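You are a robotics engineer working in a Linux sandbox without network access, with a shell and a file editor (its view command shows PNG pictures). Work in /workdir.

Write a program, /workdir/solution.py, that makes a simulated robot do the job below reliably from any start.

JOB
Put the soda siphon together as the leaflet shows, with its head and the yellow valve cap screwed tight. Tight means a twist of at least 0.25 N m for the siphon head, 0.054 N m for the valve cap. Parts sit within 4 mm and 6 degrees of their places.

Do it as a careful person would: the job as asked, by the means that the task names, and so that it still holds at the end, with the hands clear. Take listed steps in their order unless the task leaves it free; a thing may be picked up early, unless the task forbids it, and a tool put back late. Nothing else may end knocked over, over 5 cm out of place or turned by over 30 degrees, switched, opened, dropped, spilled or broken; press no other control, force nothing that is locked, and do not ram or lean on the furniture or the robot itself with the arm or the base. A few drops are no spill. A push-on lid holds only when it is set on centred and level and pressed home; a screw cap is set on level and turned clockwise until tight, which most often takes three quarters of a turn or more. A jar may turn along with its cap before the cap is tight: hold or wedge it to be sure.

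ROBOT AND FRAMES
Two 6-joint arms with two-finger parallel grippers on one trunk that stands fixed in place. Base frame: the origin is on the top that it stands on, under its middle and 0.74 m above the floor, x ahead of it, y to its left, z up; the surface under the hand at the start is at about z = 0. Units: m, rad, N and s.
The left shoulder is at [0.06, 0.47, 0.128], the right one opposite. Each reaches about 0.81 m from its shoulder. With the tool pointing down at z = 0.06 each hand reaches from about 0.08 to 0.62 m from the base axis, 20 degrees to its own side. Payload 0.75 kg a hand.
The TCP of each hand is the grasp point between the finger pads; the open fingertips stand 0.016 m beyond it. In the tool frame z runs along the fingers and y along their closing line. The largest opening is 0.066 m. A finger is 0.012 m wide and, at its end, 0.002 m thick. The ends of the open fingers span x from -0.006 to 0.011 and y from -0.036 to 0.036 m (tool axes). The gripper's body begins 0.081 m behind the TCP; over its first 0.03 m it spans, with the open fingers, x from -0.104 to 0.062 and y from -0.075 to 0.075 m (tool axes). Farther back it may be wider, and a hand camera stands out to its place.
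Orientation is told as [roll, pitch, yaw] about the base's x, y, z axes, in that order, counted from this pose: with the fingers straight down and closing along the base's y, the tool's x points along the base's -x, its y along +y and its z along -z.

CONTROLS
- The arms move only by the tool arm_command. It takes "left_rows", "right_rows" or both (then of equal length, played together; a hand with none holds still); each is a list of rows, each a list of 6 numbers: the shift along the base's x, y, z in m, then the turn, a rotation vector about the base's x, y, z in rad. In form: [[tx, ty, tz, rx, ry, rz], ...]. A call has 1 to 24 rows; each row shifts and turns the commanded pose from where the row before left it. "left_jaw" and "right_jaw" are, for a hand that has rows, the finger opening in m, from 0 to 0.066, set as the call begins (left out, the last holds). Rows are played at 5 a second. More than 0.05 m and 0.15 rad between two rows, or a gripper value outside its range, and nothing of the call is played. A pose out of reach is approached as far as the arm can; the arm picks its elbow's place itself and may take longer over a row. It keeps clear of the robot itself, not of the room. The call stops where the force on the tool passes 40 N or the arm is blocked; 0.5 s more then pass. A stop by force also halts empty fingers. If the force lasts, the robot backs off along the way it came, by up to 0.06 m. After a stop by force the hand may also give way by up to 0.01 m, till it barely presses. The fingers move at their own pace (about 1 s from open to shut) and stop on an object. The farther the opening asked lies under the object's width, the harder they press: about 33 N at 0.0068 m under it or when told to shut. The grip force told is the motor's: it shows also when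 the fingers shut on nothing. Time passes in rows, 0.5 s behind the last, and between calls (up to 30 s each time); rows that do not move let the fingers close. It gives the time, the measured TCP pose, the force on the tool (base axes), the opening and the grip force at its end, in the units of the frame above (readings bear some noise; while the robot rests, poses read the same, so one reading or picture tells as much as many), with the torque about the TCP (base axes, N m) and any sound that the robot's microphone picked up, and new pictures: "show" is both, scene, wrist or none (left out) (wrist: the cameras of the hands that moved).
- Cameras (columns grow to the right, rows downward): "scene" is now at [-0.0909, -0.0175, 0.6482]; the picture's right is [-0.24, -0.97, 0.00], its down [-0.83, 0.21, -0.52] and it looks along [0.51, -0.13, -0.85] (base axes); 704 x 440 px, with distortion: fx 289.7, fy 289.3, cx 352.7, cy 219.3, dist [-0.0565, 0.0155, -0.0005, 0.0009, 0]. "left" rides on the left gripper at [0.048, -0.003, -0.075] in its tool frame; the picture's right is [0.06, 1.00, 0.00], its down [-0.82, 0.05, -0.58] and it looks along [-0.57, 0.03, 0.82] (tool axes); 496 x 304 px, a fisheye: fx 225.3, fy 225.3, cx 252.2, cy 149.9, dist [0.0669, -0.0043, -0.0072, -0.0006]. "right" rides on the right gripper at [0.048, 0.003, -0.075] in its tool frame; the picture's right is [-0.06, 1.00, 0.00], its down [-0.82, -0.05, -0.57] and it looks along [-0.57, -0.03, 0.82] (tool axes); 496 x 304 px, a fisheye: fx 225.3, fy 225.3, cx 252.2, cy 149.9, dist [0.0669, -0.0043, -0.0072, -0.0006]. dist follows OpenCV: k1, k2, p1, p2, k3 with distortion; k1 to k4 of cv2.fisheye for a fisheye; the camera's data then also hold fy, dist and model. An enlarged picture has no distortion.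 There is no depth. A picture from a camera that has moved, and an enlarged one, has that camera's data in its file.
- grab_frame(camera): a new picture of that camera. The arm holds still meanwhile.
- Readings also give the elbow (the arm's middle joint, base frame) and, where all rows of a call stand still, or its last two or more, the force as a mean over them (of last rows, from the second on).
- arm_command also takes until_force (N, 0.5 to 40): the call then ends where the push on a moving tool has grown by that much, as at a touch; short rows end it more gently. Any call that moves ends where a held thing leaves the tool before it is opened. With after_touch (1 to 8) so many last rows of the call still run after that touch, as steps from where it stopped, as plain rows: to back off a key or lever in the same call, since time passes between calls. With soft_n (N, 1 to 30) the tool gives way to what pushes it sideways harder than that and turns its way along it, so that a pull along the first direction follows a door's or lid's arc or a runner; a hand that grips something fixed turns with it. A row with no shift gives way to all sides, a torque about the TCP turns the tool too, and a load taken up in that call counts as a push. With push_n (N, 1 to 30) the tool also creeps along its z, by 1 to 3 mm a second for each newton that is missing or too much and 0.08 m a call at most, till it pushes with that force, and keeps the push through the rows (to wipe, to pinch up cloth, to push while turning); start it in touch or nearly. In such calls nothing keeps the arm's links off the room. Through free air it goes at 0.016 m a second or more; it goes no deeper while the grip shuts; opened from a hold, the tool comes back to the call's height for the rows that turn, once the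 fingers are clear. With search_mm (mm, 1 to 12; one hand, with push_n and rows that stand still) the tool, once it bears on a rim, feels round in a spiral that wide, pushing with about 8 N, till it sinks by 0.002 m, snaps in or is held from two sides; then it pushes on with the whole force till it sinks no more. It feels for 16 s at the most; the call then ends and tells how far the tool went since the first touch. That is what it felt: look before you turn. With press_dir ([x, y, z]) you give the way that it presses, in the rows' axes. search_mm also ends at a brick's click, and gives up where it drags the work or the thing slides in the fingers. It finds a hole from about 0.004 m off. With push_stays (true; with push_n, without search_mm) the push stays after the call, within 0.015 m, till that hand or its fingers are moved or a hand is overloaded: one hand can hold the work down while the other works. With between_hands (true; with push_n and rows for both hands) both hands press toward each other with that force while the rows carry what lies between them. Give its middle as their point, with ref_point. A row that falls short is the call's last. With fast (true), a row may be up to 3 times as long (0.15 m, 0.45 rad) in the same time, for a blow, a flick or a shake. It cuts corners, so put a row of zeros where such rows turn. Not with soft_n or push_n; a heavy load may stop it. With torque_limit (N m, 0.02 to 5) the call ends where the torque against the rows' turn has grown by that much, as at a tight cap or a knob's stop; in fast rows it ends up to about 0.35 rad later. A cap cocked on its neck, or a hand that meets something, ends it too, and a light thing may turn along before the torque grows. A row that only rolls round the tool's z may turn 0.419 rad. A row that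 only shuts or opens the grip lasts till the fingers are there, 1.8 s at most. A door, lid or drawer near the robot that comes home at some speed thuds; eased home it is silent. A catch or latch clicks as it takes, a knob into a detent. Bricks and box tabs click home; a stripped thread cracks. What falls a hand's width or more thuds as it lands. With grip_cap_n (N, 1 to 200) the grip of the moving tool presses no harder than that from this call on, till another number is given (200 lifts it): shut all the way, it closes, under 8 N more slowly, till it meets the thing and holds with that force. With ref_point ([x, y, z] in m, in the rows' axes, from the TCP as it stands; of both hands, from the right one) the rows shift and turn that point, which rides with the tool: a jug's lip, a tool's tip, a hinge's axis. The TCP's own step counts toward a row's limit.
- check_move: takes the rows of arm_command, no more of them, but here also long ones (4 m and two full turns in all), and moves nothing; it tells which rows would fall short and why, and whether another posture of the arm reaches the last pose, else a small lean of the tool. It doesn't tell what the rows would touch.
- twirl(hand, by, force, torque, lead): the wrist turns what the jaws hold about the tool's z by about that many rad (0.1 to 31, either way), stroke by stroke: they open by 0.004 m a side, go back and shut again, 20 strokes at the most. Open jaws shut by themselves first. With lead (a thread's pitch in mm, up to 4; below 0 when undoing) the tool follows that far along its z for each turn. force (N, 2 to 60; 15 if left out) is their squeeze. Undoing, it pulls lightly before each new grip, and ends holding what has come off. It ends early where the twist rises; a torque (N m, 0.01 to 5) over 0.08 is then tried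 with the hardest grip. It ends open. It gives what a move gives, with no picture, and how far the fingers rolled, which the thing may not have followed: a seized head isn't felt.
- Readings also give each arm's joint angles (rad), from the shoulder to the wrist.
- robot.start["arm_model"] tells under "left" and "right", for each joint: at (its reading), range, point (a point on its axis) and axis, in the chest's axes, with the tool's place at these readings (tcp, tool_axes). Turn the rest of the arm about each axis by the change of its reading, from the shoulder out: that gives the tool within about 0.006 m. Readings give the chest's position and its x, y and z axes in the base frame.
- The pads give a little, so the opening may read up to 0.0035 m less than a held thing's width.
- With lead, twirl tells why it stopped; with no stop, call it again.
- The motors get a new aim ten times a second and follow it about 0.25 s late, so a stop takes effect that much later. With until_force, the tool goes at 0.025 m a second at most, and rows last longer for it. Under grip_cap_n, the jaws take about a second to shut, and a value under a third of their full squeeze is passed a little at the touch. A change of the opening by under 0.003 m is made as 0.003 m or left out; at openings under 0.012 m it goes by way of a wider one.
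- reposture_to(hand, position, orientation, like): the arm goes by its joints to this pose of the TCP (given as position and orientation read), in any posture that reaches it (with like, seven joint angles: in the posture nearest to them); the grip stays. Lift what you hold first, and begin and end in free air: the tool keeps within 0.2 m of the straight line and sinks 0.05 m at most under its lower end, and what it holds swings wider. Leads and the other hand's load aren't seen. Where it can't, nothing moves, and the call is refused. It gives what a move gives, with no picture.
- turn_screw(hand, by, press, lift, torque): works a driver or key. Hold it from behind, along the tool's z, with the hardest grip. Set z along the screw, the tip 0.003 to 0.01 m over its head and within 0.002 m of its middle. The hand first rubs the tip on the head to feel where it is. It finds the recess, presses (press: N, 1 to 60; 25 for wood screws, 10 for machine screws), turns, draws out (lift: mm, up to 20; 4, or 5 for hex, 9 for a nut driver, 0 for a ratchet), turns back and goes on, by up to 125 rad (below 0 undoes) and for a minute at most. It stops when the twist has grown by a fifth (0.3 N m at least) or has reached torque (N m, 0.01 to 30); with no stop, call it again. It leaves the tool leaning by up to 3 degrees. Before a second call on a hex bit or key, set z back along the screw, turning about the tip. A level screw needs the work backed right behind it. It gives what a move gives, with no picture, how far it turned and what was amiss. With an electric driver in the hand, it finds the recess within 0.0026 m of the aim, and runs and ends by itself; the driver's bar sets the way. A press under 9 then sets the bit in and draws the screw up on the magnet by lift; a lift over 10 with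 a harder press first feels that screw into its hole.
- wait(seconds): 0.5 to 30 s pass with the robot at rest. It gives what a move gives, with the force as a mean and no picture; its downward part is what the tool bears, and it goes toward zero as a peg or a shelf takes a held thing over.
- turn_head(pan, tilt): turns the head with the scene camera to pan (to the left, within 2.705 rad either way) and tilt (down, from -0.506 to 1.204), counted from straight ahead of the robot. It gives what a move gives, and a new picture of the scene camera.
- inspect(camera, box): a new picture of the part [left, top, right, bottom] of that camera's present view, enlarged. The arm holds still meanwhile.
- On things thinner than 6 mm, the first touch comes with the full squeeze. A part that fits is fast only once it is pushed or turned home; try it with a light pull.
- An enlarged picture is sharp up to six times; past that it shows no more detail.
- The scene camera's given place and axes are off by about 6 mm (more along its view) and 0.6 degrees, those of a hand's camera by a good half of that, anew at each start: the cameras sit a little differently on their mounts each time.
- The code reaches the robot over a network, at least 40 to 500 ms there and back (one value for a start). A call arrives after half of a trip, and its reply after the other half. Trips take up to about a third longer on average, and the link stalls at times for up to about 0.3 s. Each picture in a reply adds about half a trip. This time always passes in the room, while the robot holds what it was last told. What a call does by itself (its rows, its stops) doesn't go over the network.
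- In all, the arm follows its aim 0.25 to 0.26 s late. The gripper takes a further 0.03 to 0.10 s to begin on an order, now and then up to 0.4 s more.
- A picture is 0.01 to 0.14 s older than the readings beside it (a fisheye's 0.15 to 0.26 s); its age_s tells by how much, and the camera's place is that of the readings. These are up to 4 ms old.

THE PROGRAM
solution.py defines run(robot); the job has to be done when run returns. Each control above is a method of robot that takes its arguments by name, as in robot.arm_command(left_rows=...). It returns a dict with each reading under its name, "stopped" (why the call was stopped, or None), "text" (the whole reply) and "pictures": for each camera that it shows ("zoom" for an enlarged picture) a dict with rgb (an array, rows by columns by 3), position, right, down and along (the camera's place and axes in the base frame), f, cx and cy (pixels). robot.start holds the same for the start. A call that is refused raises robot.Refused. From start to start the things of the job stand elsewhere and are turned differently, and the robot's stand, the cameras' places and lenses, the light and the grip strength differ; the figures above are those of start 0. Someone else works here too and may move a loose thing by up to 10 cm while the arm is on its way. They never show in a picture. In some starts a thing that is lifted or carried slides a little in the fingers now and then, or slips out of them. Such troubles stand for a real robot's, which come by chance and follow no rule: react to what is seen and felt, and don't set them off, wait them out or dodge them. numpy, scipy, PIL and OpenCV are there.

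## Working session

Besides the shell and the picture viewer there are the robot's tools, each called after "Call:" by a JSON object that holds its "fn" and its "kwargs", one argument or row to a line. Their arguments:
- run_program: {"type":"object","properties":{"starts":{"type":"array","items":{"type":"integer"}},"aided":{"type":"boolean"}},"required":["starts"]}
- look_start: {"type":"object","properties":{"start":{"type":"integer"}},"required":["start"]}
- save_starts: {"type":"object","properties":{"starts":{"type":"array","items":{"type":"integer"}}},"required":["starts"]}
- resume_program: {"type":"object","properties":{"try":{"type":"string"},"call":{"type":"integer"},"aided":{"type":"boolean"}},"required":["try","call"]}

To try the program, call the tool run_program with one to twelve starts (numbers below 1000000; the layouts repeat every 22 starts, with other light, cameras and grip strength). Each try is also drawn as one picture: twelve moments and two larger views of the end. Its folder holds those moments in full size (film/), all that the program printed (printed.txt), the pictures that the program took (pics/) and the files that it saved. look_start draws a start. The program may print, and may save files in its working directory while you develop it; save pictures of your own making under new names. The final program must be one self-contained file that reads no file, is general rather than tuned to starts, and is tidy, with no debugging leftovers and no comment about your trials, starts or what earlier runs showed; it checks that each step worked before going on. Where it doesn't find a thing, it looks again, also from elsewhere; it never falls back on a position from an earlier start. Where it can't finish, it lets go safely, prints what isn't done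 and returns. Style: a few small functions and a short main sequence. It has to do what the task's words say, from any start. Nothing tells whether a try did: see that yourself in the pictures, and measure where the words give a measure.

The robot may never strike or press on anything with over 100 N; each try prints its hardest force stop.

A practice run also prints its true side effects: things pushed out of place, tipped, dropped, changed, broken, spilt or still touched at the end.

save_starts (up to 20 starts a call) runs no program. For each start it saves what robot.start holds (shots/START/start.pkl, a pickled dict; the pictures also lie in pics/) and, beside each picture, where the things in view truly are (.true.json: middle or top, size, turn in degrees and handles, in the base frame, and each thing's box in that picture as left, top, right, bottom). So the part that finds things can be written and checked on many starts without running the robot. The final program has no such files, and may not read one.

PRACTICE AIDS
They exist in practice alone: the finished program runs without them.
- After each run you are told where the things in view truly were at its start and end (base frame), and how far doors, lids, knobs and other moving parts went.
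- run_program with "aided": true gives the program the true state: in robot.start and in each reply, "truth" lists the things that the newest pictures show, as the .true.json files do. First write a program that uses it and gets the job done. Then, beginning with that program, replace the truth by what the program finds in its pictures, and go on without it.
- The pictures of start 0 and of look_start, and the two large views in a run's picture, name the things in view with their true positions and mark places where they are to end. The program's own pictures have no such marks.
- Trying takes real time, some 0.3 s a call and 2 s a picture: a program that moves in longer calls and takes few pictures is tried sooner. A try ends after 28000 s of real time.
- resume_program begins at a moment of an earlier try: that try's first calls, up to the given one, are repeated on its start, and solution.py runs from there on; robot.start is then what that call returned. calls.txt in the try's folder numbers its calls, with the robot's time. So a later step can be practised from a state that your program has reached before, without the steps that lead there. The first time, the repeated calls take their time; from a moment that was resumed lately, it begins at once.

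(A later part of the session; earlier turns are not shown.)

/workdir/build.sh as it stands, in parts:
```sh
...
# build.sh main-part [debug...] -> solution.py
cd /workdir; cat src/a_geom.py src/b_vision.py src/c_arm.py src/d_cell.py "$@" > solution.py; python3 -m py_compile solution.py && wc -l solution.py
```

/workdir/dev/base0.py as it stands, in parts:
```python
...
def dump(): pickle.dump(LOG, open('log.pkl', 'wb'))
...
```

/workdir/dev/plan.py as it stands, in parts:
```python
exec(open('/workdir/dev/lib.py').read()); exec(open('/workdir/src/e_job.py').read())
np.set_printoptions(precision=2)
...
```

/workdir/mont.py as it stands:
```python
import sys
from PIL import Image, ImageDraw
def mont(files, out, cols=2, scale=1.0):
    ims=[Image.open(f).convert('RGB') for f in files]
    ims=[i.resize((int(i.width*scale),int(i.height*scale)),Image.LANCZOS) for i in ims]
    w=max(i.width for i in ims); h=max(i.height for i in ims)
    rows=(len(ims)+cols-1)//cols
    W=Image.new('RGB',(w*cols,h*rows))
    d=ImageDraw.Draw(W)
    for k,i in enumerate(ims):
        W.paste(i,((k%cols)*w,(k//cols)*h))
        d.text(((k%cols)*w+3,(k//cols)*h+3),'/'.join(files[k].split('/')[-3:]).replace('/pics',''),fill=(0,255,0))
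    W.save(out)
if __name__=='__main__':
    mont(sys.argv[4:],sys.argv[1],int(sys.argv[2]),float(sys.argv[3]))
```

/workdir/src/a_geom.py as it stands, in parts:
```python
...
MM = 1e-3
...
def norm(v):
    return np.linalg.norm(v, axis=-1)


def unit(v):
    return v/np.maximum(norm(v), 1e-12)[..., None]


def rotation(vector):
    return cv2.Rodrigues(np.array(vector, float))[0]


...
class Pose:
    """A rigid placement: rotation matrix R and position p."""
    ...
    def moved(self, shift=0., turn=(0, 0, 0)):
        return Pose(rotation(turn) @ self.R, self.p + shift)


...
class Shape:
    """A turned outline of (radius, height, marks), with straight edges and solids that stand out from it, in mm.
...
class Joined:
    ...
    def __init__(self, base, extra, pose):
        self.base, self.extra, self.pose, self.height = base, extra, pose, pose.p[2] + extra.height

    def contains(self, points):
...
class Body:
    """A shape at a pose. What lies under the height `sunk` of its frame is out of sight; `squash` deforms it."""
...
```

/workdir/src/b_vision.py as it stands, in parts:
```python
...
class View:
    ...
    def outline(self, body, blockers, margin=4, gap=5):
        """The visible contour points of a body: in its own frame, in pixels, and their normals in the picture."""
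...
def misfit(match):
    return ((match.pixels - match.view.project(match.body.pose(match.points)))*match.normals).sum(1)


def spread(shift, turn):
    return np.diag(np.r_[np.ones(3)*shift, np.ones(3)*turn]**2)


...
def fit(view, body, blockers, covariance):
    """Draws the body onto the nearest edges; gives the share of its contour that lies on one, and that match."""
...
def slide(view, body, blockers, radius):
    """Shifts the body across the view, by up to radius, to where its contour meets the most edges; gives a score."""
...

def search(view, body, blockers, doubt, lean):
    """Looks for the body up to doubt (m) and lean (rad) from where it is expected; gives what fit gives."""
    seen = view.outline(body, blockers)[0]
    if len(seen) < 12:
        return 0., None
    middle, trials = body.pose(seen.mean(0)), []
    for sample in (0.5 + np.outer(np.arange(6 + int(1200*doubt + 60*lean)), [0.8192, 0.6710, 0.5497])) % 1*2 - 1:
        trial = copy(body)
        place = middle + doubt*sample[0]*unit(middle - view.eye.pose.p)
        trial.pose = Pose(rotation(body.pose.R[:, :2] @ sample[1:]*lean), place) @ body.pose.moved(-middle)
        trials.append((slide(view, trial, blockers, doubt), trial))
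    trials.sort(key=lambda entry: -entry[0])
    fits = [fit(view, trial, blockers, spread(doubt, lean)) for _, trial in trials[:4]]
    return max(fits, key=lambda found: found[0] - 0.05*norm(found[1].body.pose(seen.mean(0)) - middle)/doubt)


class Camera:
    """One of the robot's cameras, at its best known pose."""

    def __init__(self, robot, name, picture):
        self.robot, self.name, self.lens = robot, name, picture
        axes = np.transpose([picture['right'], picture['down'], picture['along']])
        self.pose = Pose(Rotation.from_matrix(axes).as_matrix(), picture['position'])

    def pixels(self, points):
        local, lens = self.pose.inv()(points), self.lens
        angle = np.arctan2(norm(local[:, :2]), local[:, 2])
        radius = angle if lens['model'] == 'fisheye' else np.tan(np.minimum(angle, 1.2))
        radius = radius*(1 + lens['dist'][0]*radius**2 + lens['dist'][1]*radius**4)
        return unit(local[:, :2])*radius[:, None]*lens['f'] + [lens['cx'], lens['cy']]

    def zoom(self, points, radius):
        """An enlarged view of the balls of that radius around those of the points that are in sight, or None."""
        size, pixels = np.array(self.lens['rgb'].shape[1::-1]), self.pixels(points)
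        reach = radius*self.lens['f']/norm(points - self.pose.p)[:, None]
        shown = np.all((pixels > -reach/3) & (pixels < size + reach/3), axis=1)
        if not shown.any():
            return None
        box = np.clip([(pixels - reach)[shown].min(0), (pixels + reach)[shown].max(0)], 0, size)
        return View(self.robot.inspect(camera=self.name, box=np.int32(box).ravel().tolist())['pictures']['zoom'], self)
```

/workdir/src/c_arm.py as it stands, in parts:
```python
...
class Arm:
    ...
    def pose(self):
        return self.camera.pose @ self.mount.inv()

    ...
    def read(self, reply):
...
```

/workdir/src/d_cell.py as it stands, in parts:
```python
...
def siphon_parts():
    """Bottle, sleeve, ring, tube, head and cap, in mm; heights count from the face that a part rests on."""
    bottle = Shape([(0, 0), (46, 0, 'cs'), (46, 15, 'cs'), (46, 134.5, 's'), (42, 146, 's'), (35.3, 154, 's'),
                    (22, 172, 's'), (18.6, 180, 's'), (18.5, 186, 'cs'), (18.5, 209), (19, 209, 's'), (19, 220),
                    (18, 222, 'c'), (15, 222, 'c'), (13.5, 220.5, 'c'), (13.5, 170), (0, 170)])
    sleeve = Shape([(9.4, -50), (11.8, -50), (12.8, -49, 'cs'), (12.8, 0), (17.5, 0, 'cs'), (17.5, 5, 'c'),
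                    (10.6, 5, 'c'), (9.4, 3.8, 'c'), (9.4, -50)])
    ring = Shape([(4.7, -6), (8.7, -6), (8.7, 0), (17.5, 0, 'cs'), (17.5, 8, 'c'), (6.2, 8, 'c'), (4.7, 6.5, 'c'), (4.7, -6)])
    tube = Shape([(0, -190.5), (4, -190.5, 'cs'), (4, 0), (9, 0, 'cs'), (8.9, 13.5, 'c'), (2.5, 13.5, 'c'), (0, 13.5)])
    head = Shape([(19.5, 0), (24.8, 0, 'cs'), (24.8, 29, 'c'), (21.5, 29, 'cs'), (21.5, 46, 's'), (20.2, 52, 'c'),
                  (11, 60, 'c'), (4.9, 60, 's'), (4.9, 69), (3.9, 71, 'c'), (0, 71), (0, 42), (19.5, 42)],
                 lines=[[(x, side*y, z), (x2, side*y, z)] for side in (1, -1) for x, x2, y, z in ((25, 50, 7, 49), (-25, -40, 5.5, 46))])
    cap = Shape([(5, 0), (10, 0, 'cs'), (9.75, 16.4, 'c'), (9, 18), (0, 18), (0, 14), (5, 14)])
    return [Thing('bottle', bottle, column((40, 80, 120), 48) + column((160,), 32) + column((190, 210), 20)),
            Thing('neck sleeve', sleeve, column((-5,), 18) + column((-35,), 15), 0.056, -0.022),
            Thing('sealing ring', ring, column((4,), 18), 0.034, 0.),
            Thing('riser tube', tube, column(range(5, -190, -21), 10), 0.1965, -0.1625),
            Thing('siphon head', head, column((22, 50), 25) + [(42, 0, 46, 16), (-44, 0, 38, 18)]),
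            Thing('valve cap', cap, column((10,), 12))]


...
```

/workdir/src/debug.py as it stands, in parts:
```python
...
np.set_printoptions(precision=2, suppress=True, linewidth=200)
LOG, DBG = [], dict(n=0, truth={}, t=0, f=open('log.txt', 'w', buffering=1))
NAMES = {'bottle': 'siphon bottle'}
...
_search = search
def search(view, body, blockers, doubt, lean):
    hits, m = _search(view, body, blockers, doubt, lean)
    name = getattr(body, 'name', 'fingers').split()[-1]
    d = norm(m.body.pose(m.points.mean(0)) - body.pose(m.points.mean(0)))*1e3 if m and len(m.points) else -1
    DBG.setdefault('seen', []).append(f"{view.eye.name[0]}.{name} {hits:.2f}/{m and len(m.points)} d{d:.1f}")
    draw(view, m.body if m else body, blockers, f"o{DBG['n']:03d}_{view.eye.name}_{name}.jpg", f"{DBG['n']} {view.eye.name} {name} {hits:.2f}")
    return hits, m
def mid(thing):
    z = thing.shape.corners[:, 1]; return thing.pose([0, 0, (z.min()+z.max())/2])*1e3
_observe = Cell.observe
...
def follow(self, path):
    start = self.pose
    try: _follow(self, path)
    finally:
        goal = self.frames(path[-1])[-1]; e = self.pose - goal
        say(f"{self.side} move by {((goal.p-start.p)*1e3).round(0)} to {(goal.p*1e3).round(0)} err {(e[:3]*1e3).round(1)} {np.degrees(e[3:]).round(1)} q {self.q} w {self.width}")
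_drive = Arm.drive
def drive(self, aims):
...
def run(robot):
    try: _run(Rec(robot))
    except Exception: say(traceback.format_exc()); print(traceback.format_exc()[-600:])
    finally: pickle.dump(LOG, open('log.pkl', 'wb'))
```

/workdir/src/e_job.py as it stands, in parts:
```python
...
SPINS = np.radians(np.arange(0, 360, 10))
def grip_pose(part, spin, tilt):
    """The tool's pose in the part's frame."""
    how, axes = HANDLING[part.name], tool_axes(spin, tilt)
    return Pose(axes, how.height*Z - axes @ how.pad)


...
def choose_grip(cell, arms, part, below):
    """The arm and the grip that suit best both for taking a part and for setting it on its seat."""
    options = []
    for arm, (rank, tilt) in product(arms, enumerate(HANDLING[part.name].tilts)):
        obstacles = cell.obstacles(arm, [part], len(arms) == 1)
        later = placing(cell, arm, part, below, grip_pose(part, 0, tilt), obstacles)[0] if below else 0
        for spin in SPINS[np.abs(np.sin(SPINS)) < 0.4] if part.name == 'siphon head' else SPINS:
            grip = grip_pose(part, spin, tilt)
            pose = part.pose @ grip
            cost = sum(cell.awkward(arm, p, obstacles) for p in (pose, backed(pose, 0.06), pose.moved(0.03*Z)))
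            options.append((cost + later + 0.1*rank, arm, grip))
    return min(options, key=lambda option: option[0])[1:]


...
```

View /workdir/v/m.png

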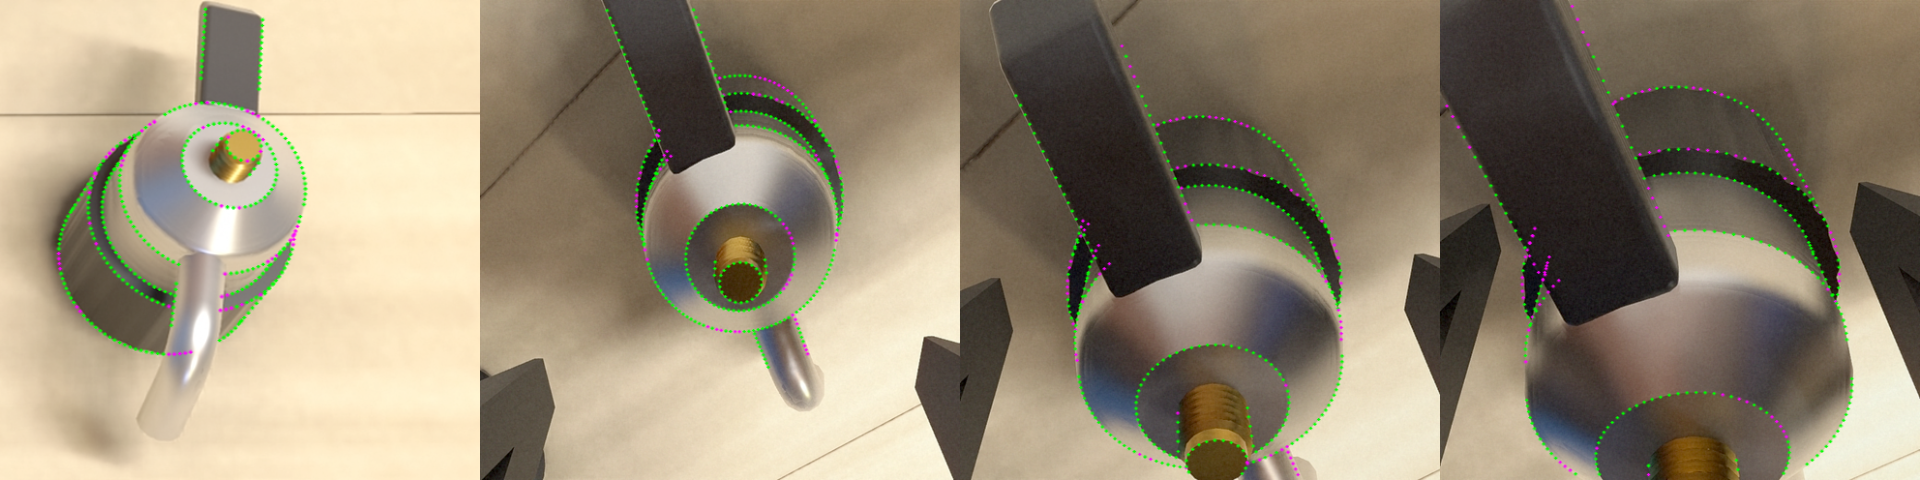

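```bash
cd /workdir; python3 - <<'E'
def sub(f, a, b):
    s=open(f).read(); assert s.count(a)==1, (f,a,s.count(a)); open(f,'w').write(s.replace(a,b))
f='src/d_cell.py'; s=open(f).read(); i=s.index("    head = Shape("); j=s.index("    cap = Shape(")
open(f,'w').write(s[:i]+'''    head = Shape([(19.5, 0), (24.8, 0, 'cs'), (24.8, 29.5, 'c'), (21.5, 29.5, 'cs'), (21.5, 45.5, 'c'), (20.1, 52.2, 'o'),
                  (10.9, 60, 'c'), (4.95, 60, 's'), (4.95, 69.8), (3.95, 71, 'c'), (0, 71), (0, 42), (19.5, 42)],
                 lines=[[(x, side*y, z), (x2, side*y, z2)] for side in (1, -1)
                        for x, x2, y, z, z2 in ((24, 46, 6.85, 53.7, 51), (-24, -36, 5.3, 43.7, 43))],
                 solids=[[*product([19], (-6.6, 6.6), (50, 54)), *product([57], (-6.6, 6.6), (45, 49.2))],
                         [*product((-20, -42), (-5, 5), [43.2]), *product((-20, -42), (-3, 3), (39, 47.5))]])
'''+s[j:])
f='src/b_vision.py'; s=open(f).read(); i=s.index("def search("); j=s.index("class Camera")
open(f,'w').write(s[:i]+'''def search(view, body, blockers, doubt, lean):
    """Looks for the body up to doubt (m) and lean (rad) from where it is expected; gives what fit gives."""
    seen = view.outline(body, blockers)[0]
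    if len(seen) < 20:
        return 0., None
    middle, trials = body.pose(seen.mean(0)), []
    for sample in (0.5 + np.outer(np.arange(6 + int(1200*doubt + 60*lean)), [0.8567, 0.7339, 0.6287, 0.5386])) % 1*2 - 1:
        trial = copy(body)
        place = middle + doubt*sample[0]*unit(middle - view.eye.pose.p)
        trial.pose = Pose(rotation(body.pose.R @ sample[1:]*lean), place) @ body.pose.moved(-middle)
        trials.append((slide(view, trial, blockers, doubt), trial))
    trials.sort(key=lambda entry: -entry[0])
    fits = [fit(view, trial, blockers, spread(doubt, lean)) for _, trial in trials[:3]]
    best = max(fits, key=lambda found: found[0] - 0.05*norm(found[1].body.pose(seen.mean(0)) - middle)/doubt)
    if best[0] < 0.85 and doubt > 4*MM:
        return max(best, search(view, best[1].body, blockers, doubt/2.5, lean/1.5), key=lambda found: found[0])
    return best


'''+s[j:])
sub('src/e_job.py',"""        for spin in SPINS[np.abs(np.sin(SPINS)) < 0.4] if part.name == 'siphon head' else SPINS:
            grip = grip_pose(part, spin, tilt)
""","""        for spin in SPINS:
            grip, askew = grip_pose(part, spin, tilt), 8*np.sin(spin)**2*len(part.shape.lines)
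""")
sub('src/e_job.py',"cost + later + 0.1*rank","cost + later + askew + 0.1*rank")
sub('src/a_geom.py',"""        self.base, self.extra, self.pose, self.height = base, extra, pose, pose.p[2] + extra.height
""","""        self.base, self.extra, self.pose = base, extra, pose
        self.height, self.lines = pose.p[2] + extra.height, []
""")
sub('src/debug.py',"""    hits, m = _search(view, body, blockers, doubt, lean)
""","""    DBG['deep'] = DBG.get('deep', 0) + 1
    try: hits, m = _search(view, body, blockers, doubt, lean)
    finally: DBG['deep'] -= 1
    if DBG['deep']: return hits, m
    CASES.append((DBG['n'], view.eye.name, view.eye.pose, copy(body), [Body(b.shape, b.pose) for b in blockers], doubt, lean, hits, m and m.body.pose))
    CASES[-1][3].parent = None
""")
sub('src/debug.py',"LOG, DBG = [],","CASES = []\nLOG, DBG = [],")
sub('src/debug.py',"""    finally: pickle.dump(LOG, open('log.pkl', 'wb'))""","""    finally:
        pickle.dump(LOG, open('log.pkl', 'wb'))
        P = lambda p: p and (p.R, p.p)
        pickle.dump([dict(n=n, cam=c, eye=P(e), name=getattr(b, 'name', 'fingers'), pose=P(b.pose), sunk=b.sunk, squash=b.squash, height=b.shape.height, doubt=d, lean=l, hits=h, found=P(f), fingers=[P(x.pose) for x in bl if isinstance(x.shape, Hull)]) for n, c, e, b, bl, d, l, h, f in CASES], open('cases.pkl', 'wb'))""")
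sub('src/debug.py',"""def mid(thing):
    z = thing.shape.corners[:, 1]; return""","""_merge = merge
def merge(matches, match, priors):
    r = _merge(matches, match, priors)
    if len(r) == len(matches): DBG['seen'][-1] += ' ODDS'
    else: DBG['seen'][-1] += ' r%.1f' % max(np.average(misfit(m)**2, weights=m.weights)**.5 for m in r)
    return r
def mid(thing):
    if thing.name == 'bottle': return thing.pose([0, 0, .111])*1e3
    z = thing.shape.corners[:, 1]; return""")
E
./build.sh src/e_job.py src/t1.py src/debug.py
```

```text
959 solution.py
```

Call:
{"fn": "run_program", "kwargs": {
  "starts": [3],
  "aided": true
}}

```text
start 3: the program ran to its end; ended at 655 s after 455 calls; force stops 0; side effects: siphon bottle is still touched; picture: runs/014_start3/film.png
truly, at the start (base frame, m): siphon bottle middle [0.163, -0.055, 0.111], turned -79.0 degrees; neck sleeve middle [0.212, 0.254, 0.034], turned -98.0 degrees; sealing ring middle [0.202, 0.185, 0.035], turned -98.0 degrees; riser tube middle [0.192, 0.116, 0.108], turned -98.0 degrees; siphon head middle [0.164, -0.209, 0.036], turned -104.0 degrees; valve cap middle [0.19, -0.327, 0.009], turned -119.0 degrees; leaflet middle [0.378, -0.386, 0.133], turned -99.0 degrees; drying block middle [0.202, 0.185, 0.017], turned -98.0 degrees
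truly, at the end (base frame, m): siphon bottle middle [0.162, -0.054, 0.111], turned -77.0 degrees; neck sleeve middle [0.212, 0.254, 0.034], turned -98.0 degrees; sealing ring middle [0.202, 0.185, 0.035], turned -98.0 degrees; riser tube middle [0.192, 0.116, 0.108], turned -98.0 degrees; siphon head middle [0.235, -0.431, 0.023], turned 10.0 degrees; valve cap middle [0.1, -0.347, 0.01], turned -37.0 degrees; drying block middle [0.202, 0.185, 0.017], turned -98.0 degrees; leaflet middle [0.383, -0.387, 0.133], turned -99.0 degrees
```

```bash
cd /workdir; R=runs/014_start3; grep -n "===== head" $R/log.txt; sed -n '/===== head/,/===== cap/p' $R/log.txt | cut -c1-290 | awk '/q6/{n++; if(n>12 && n%5) next} {print}'
```

```text
21:[ 58   112s] ===== head
[ 58   112s] ===== head
[ 60   113s]   see s.head 0.84/386 d3.9 r0.5  | head rel [   3.6 -152.5   35.6] tilt [-0.  -0.1] true [   1. -154.   36.] 0 y-104.0
[ 61   117s] right jaws 0.066 {} -> 0.066 0.1
[ 65   136s] right move by [ -55.  239. -233.] to [ 165. -210.   98.] err [ 0.7 -3.1  1.6] [-0.   0.4 -0.2] q [ 1.18 -0.16  2.2   0.01  1.11 -1.74] w 0.066
[ 67   138s]   see r.head 0.56/315 d18.0 r0.7  | head rel [  18.  -154.9   35.5] tilt [0.  0.3] true [   1. -154.   36.] 0 y-104.0 off[ 3.1 -1.8  1.3 -3.6 -3.5  0.5]
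[ 68   144s] right move by [ 16.  -7. -47.] to [ 179. -212.   56.] err [-0.5  0.5 -0.1] [ 0.1 -0.2 -0.1] q [ 1.08 -0.03  2.24  0.07  1.01 -1.86] w 0.066
[ 70   145s]   see r.head 0.59/348 d5.7 r0.8  | head rel [   3.9 -154.6   35.5] tilt [-0.1 -0.5] true [   1. -154.   36.] 0 y-104.0 off[ 2.7 -1.4  1.1  0.  -2.9  0.5]
[ 79   156s] right glide by [ -5.3  -2.4 -28.5] err [-1.9 -0.2 -0.1] [-0.2  0.4 -0. ] left 27 23 17 15 12 8 4 0 -0 side 1.3 0.5 0.4 0.2 0.3 1.0 0.8 0.3 1.8 F [-0.7, -0.5, -1.1] w 0.066
[ 81   157s]   see r.head 0.64/292 d2.4 r0.7  | head rel [  -0.6 -153.2   35.5] tilt [-0.3 -0.6] true [   1. -154.   36.] 0 y-104.0 off[ 2.6 -1.1  1.3  1.5 -3.1  0.4]
[ 85   162s] right glide by [1.  1.  1.6] err [0.3 0.4 0.5] [ 0.3  0.3 -0. ] left 1 0 -0 -1 side 0.7 0.9 0.4 0.1 F [0.7, -0.4, -1.1] w 0.066
[ 86   165s] right jaws 0.0 {'grip_cap_n': 200} -> 0.0496 19.7
[ 96   173s] right glide by [0. 0. 8.] err [1.1 1.3 0.7] [ 1.1 -0.5  0. ] left 3 2 0 0 -0 0 -0 -0 -1 -1 side 0.4 1.6 0.8 1.4 1.3 0.9 1.1 0.7 0.4 1.7 F [0.1, 0.6, -0.4] w 0.0496
[ 98   175s]   see r.head 0.73/301 d0.7 r0.6  | head rel [   0.6 -151.7   44.4] tilt [ 1.1 -1.8] true [   3. -153.   45.] 1 y-104.0 off[ 2.6 -1.1  1.3  1.5 -3.   0.4]
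[101   194s] right move by [ -1. 151. 255.] to [161. -57. 290.] err [-0.1  0.8 -0.5] [-0.5  0.4 -0. ] q [ 1.27  0.31  0.95 -0.    1.95 -2.71] w 0.0496
[105   195s]   see r.bottle 0.32/46 d24.5, r.head 0.69/270 d0.2 r0.6, l.bottle 0.81/318 d0.6 r0.6, l.head 0.91/153 d19.2 r0.6, s.bottle 0.80/128 d2.8 r0.6, s.head 0.44/46 d14.4  | head rel [ -2.6  10.5 282.8] tilt [-0.   0.9] true [  9.  -7. 298.] 2 y-40.0 off[ 3.3  0.5  2.1  1.4 -5.3  0.4
[106   210s] right move by [  3. -10.  12.] to [163. -56. 285.] err [ 0.5 -0.4 -0.5] [ 0.1 -0.2  0.1] q [ 1.27  0.27  0.96 -0.02  1.96 -2.72] w 0.0496
[110   211s]   see r.bottle 0.00/None d-1.0, r.head 0.67/311 d0.1 r0.5, l.bottle 0.86/375 d0.1 r0.5, l.head 0.86/133 d12.7 r0.6, s.bottle 0.85/110 d6.3 r0.7, s.head 0.34/64 d6.1  | head rel [ -2.2   9.1 287.2] tilt [0.2 2.9] true [ 12. -18. 310.] 1 y-40.0 off[ 2.6  2.2  0.9  4.4 -5.4  0.3]
[115   224s] right glide by [ 4.6 -9.7  3.2] err [-0.1  0.2 -0.6] [-0.3  0.1  0.2] left 8 5 1 0 0 side 0.3 0.5 1.3 0.5 0.5 F [0.5, 1.4, -1.8] w 0.0496
[119   225s]   see r.bottle 0.00/None d-1.0, r.head 0.68/316 d0.3 r0.6, l.bottle 0.89/413 d0.8 r0.6, l.head 0.89/132 d7.9 r0.8, s.bottle 0.83/118 d4.7 r1.1, s.head 0.26/61 d7.9  | head rel [ -4.6   5.2 286.9] tilt [0.2 2. ] true [ 12. -27. 312.] 2 y-40.0 off[ 2.   3.   0.5  6.4 -5.9  0.2]
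[131   243s] right glide by [  3.   -5.9 -24.5] err [-0.9  0.1  0.4] [-0.   0.   0.2] left 20 18 14 9 6 2 1 -0 -1 -0 -0 0 side 0.5 1.8 1.2 1.5 1.6 0.7 1.5 0.8 1.6 1.8 0.6 0.9 F [-2.4, -6.7, -7.0] w 0.0496
[135   244s]   see r.bottle 0.00/None d-1.0, r.head 0.72/337 d0.3 r0.5, l.bottle 0.89/250 d1.2 r0.5, l.head 0.23/195 d2.7, s.bottle 0.44/24 d0.7, s.head 0.48/38 d3.5  | head rel [ -2.1  -0.5 262.9] tilt [ 0.5 -0.1] true [ 13. -31. 289.] 4 y-39.0 off[ 2.   3.   0.5  6.4 -5.9  0.1]
[147   266s] right glide by [  1.3   0.  -21.4] err [ 0.2  0.6 -0.3] [ 0.1 -0.  -0.2] left 20 17 14 13 11 6 4 3 2 -2 0 -0 side 0.7 0.7 0.1 0.6 0.9 0.9 1.4 0.9 1.3 0.7 0.2 0.6 F [2.2, 7.4, 3.2] w 0.0496
[151   267s]   see r.bottle 0.00/None d-1.0, r.head 0.74/306 d0.1 r0.5, l.bottle 0.92/99 d1.3 r1.4, l.head 0.19/236 d5.9, s.bottle 0.00/None d-1.0, s.head 0.00/None d-1.0  | head rel [ -0.1   0.1 241.1] tilt [0. 0.] true [ 15. -30. 267.] 4 y-39.0 off[ 2.   3.   0.5  6.4 -5.9  0.1]
[152   273s] q6 -2.632 lag 0.011 T [0.07, -0.06, 0.05] F [-1.3, 1.1, -1.5] p [161.3 -56.8 231.4] LT -0.01 
[153   274s] q6 -2.532 lag 0.011 T [-0.08, 0.05, 0.02] F [0.5, 1.8, -1.9] p [161.4 -57.  231.4] LT -0.02 
[154   275s] q6 -2.429 lag 0.008 T [-0.08, 0.04, 0.01] F [1.0, -0.3, -1.3] p [161.6 -57.1 231.5] LT -0.01 
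[155   276s] q6 -2.329 lag 0.007 T [-0.07, 0.08, 0.02] F [0.5, 0.5, -1.4] p [161.8 -57.1 231.6] LT 0.0 
[157   276s] q6 -2.230 lag 0.008 T [0.07, -0.03, 0.03] F [-0.4, -2.4, -4.2] p [161.9 -57.  231.7] LT -0.02 ([0.177, -0.084, 0.267], -68.0, 4)
[158   278s] q6 -2.128 lag 0.006 T [0.01, 0.04, 0.04] F [-0.9, -3.0, -4.0] p [161.5 -57.5 231.9] LT 0.01 
[159   278s] q6 -2.026 lag 0.004 T [0.01, 0.03, 0.03] F [0.2, 0.4, -1.6] p [161.7 -57.5 232. ] LT -0.01 
[160   279s] q6 -1.935 lag 0.014 T [-0.14, -0.01, -0.03] F [-0.9, 1.2, 0.5] p [161.3 -57.4 232.1] LT -0.01 
[161   280s] q6 -1.915 lag 0.008 T [0.05, 0.01, 0.06] F [-0.5, -0.8, -3.1] p [161.4 -57.4 232.1] LT -0.01 
[163   281s] q6 -1.814 lag 0.008 T [-0.03, 0.05, 0.04] F [1.2, -0.3, -1.7] p [161.6 -57.5 232.2] LT -0.01 ([0.177, -0.083, 0.267], -91.0, 4)
[164   282s] q6 -1.716 lag 0.010 T [0.1, -0.06, 0.02] F [-0.7, -5.0, -5.7] p [161.8 -57.5 232.4] LT 0.02 
[165   283s] q6 -1.614 lag 0.008 T [-0.1, 0.04, 0.0] F [0.9, -0.4, -1.2] p [161.7 -57.4 232.3] LT -0.02 
[169   286s] q6 -1.315 lag 0.008 T [0.03, -0.04, 0.05] F [-0.5, 0.0, -3.4] p [161.7 -57.7 232.8] LT -0.01 ([0.177, -0.082, 0.268], -120.0, 4)
[175   290s] q6 -0.820 lag 0.013 T [-0.07, 0.04, 0.02] F [-0.8, -3.0, -2.4] p [161.5 -58.4 233.3] LT 0.01 ([0.178, -0.082, 0.268], -149.0, 4)
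[181   295s] q6 -0.400 lag 0.009 T [-0.09, 0.04, 0.03] F [-1.0, -3.9, -3.0] p [161.3 -58.6 233.6] LT -0.02 ([0.178, -0.082, 0.269], -172.0, 4)
[187   299s] q6 0.101 lag 0.008 T [-0.12, 0.08, 0.02] F [-0.1, -0.8, -0.7] p [161.2 -58.  234.6] LT 0.04 ([0.179, -0.081, 0.27], 159.0, 4)
[193   304s] q6 0.510 lag 0.013 T [0.13, -0.08, 0.04] F [-1.8, -5.3, -3.6] p [160.3 -57.7 234.3] LT 0.04 ([0.179, -0.082, 0.269], 135.0, 3)
[199   309s] q6 0.759 lag 0.010 T [0.16, -0.09, 0.02] F [-2.0, -6.6, -7.1] p [160.7 -57.5 234.5] LT -0.03 ([0.18, -0.082, 0.269], 121.0, 3)
[205   313s] q6 1.169 lag 0.015 T [-0.2, 0.06, -0.01] F [0.2, 2.2, 0.2] p [160.9 -57.1 234.8] LT 0.01 ([0.181, -0.083, 0.27], 98.0, 2)
[211   318s] q6 1.245 lag 0.014 T [-0.17, 0.04, -0.01] F [1.5, 4.0, 2.3] p [161.5 -56.7 234.1] LT -0.02 ([0.181, -0.082, 0.269], 93.0, 2)
[217   323s] q6 1.402 lag 0.016 T [-0.17, 0.05, -0.01] F [0.8, 3.0, 1.2] p [161.  -56.9 233.7] LT 0.03 ([0.181, -0.083, 0.269], 84.0, 2)
[223   327s] q6 1.565 lag 0.014 T [0.22, -0.05, 0.05] F [-0.3, -2.6, -4.2] p [161.1 -56.9 233.4] LT 0.01 ([0.181, -0.083, 0.268], 75.0, 2)
[229   332s] q6 1.724 lag 0.015 T [-0.22, 0.0, -0.01] F [0.3, 3.2, 0.8] p [160.9 -56.9 233.5] LT -0.06 ([0.18, -0.084, 0.269], 66.0, 2)
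[235   337s] q6 1.799 lag 0.014 T [-0.09, 0.01, -0.01] F [0.8, 0.4, -0.4] p [161.1 -57.  232.9] LT 0.02 ([0.18, -0.084, 0.268], 61.0, 2)
[241   341s] q6 1.873 lag 0.015 T [-0.07, 0.01, 0.03] F [-0.5, 0.0, -1.6] p [161.2 -57.  233. ] LT -0.01 ([0.18, -0.084, 0.268], 57.0, 2)
[247   346s] q6 1.950 lag 0.014 T [-0.07, -0.01, 0.01] F [1.0, 0.8, -0.1] p [161.2 -57.  232.9] LT 0.01 ([0.18, -0.084, 0.268], 53.0, 2)
[253   350s] q6 2.020 lag 0.019 T [-0.09, 0.0, 0.0] F [-0.5, -0.1, -0.5] p [161.2 -57.1 232.6] LT -0.05 ([0.18, -0.084, 0.268], 49.0, 2)
[259   355s] q6 2.095 lag 0.019 T [0.07, -0.03, 0.01] F [-0.7, -1.2, -2.1] p [161.6 -57.1 232.9] LT 0.02 ([0.181, -0.085, 0.268], 44.0, 2)
[265   360s] q6 2.172 lag 0.017 T [-0.04, 0.0, 0.01] F [-0.2, -1.6, -3.1] p [161.6 -57.  233.1] LT 0.01 ([0.18, -0.085, 0.268], 40.0, 2)
[271   364s] q6 2.248 lag 0.015 T [-0.18, 0.08, -0.03] F [1.1, 3.4, 1.0] p [162.4 -56.9 233.2] LT -0.04 ([0.181, -0.085, 0.268], 36.0, 3)
[277   369s] q6 2.415 lag 0.009 T [-0.07, 0.01, 0.02] F [0.9, 2.2, 0.3] p [161.4 -56.8 233.2] LT 0.0 ([0.18, -0.085, 0.268], 26.0, 2)
[283   374s] q6 2.654 lag 0.015 T [-0.08, 0.02, 0.01] F [-0.5, 1.0, -0.5] p [161.3 -56.4 233. ] LT -0.03 ([0.179, -0.084, 0.268], 13.0, 3)
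[291   378s]   see r.bottle 0.22/96 d23.2, r.head 0.64/280 d0.2 r0.4, l.bottle 0.90/90 d1.2 r0.4, l.head 0.22/170 d6.7, s.bottle 0.60/33 d1.2 r0.4, s.head 0.36/32 d8.5  | head rel [  0.6   0.  240.5] tilt [0.3 0.5] true [ 16. -31. 267.] 3 y4.0 off[ 2.   3.   0.5  6.4 -5.8  0.2]
[292   389s]    !! arm_command None ['heard: thud']
[292   389s] right jaws 0.066 {} -> 0.0656 0.1
[293   391s] right move by [-0.  0. 40.] to [161. -57. 272.] err [-0.4 -0.3  2.5] [0.1 0.1 0.6] q [ 1.29  0.22  1.05 -0.11  1.93  2.79] w 0.0656
[296   393s]   see l.bottle 0.91/88 d0.5 r0.4, l.head 0.23/281 d6.0, r.bottle 0.00/None d-1.0, r.head 0.14/381 d9.3  | head rel [  0.7   0.1 240.9] tilt [0.2 0.6] true [  72. -377.   23.] 102 y10.0 off[ 1.  -0.1 -0.2 -2.8  0.7 -1.1]
[301   422s] right move by [  59. -393.   56.] to [ 220. -450.  330.] err [ 1.5  1.8 -2.9] [ 0.1  0.5 -0.3] q [ 0.08 -0.57  1.71 -0.09  2.15  0.13] w 0.0656
[301   422s] ===== cap
```

```bash
cd /workdir; R=runs/014_start3; python3 mont.py v/m.png 4 0.72 $R/o067_right_head.jpg $R/o070_right_head.jpg $R/o098_right_head.jpg $R/o105_right_bottle.jpg $R/o105_left_head.jpg $R/o119_left_head.jpg  $R/o135_left_head.jpg $R/o105_scene_head.jpg
```

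```text
(no output)
```

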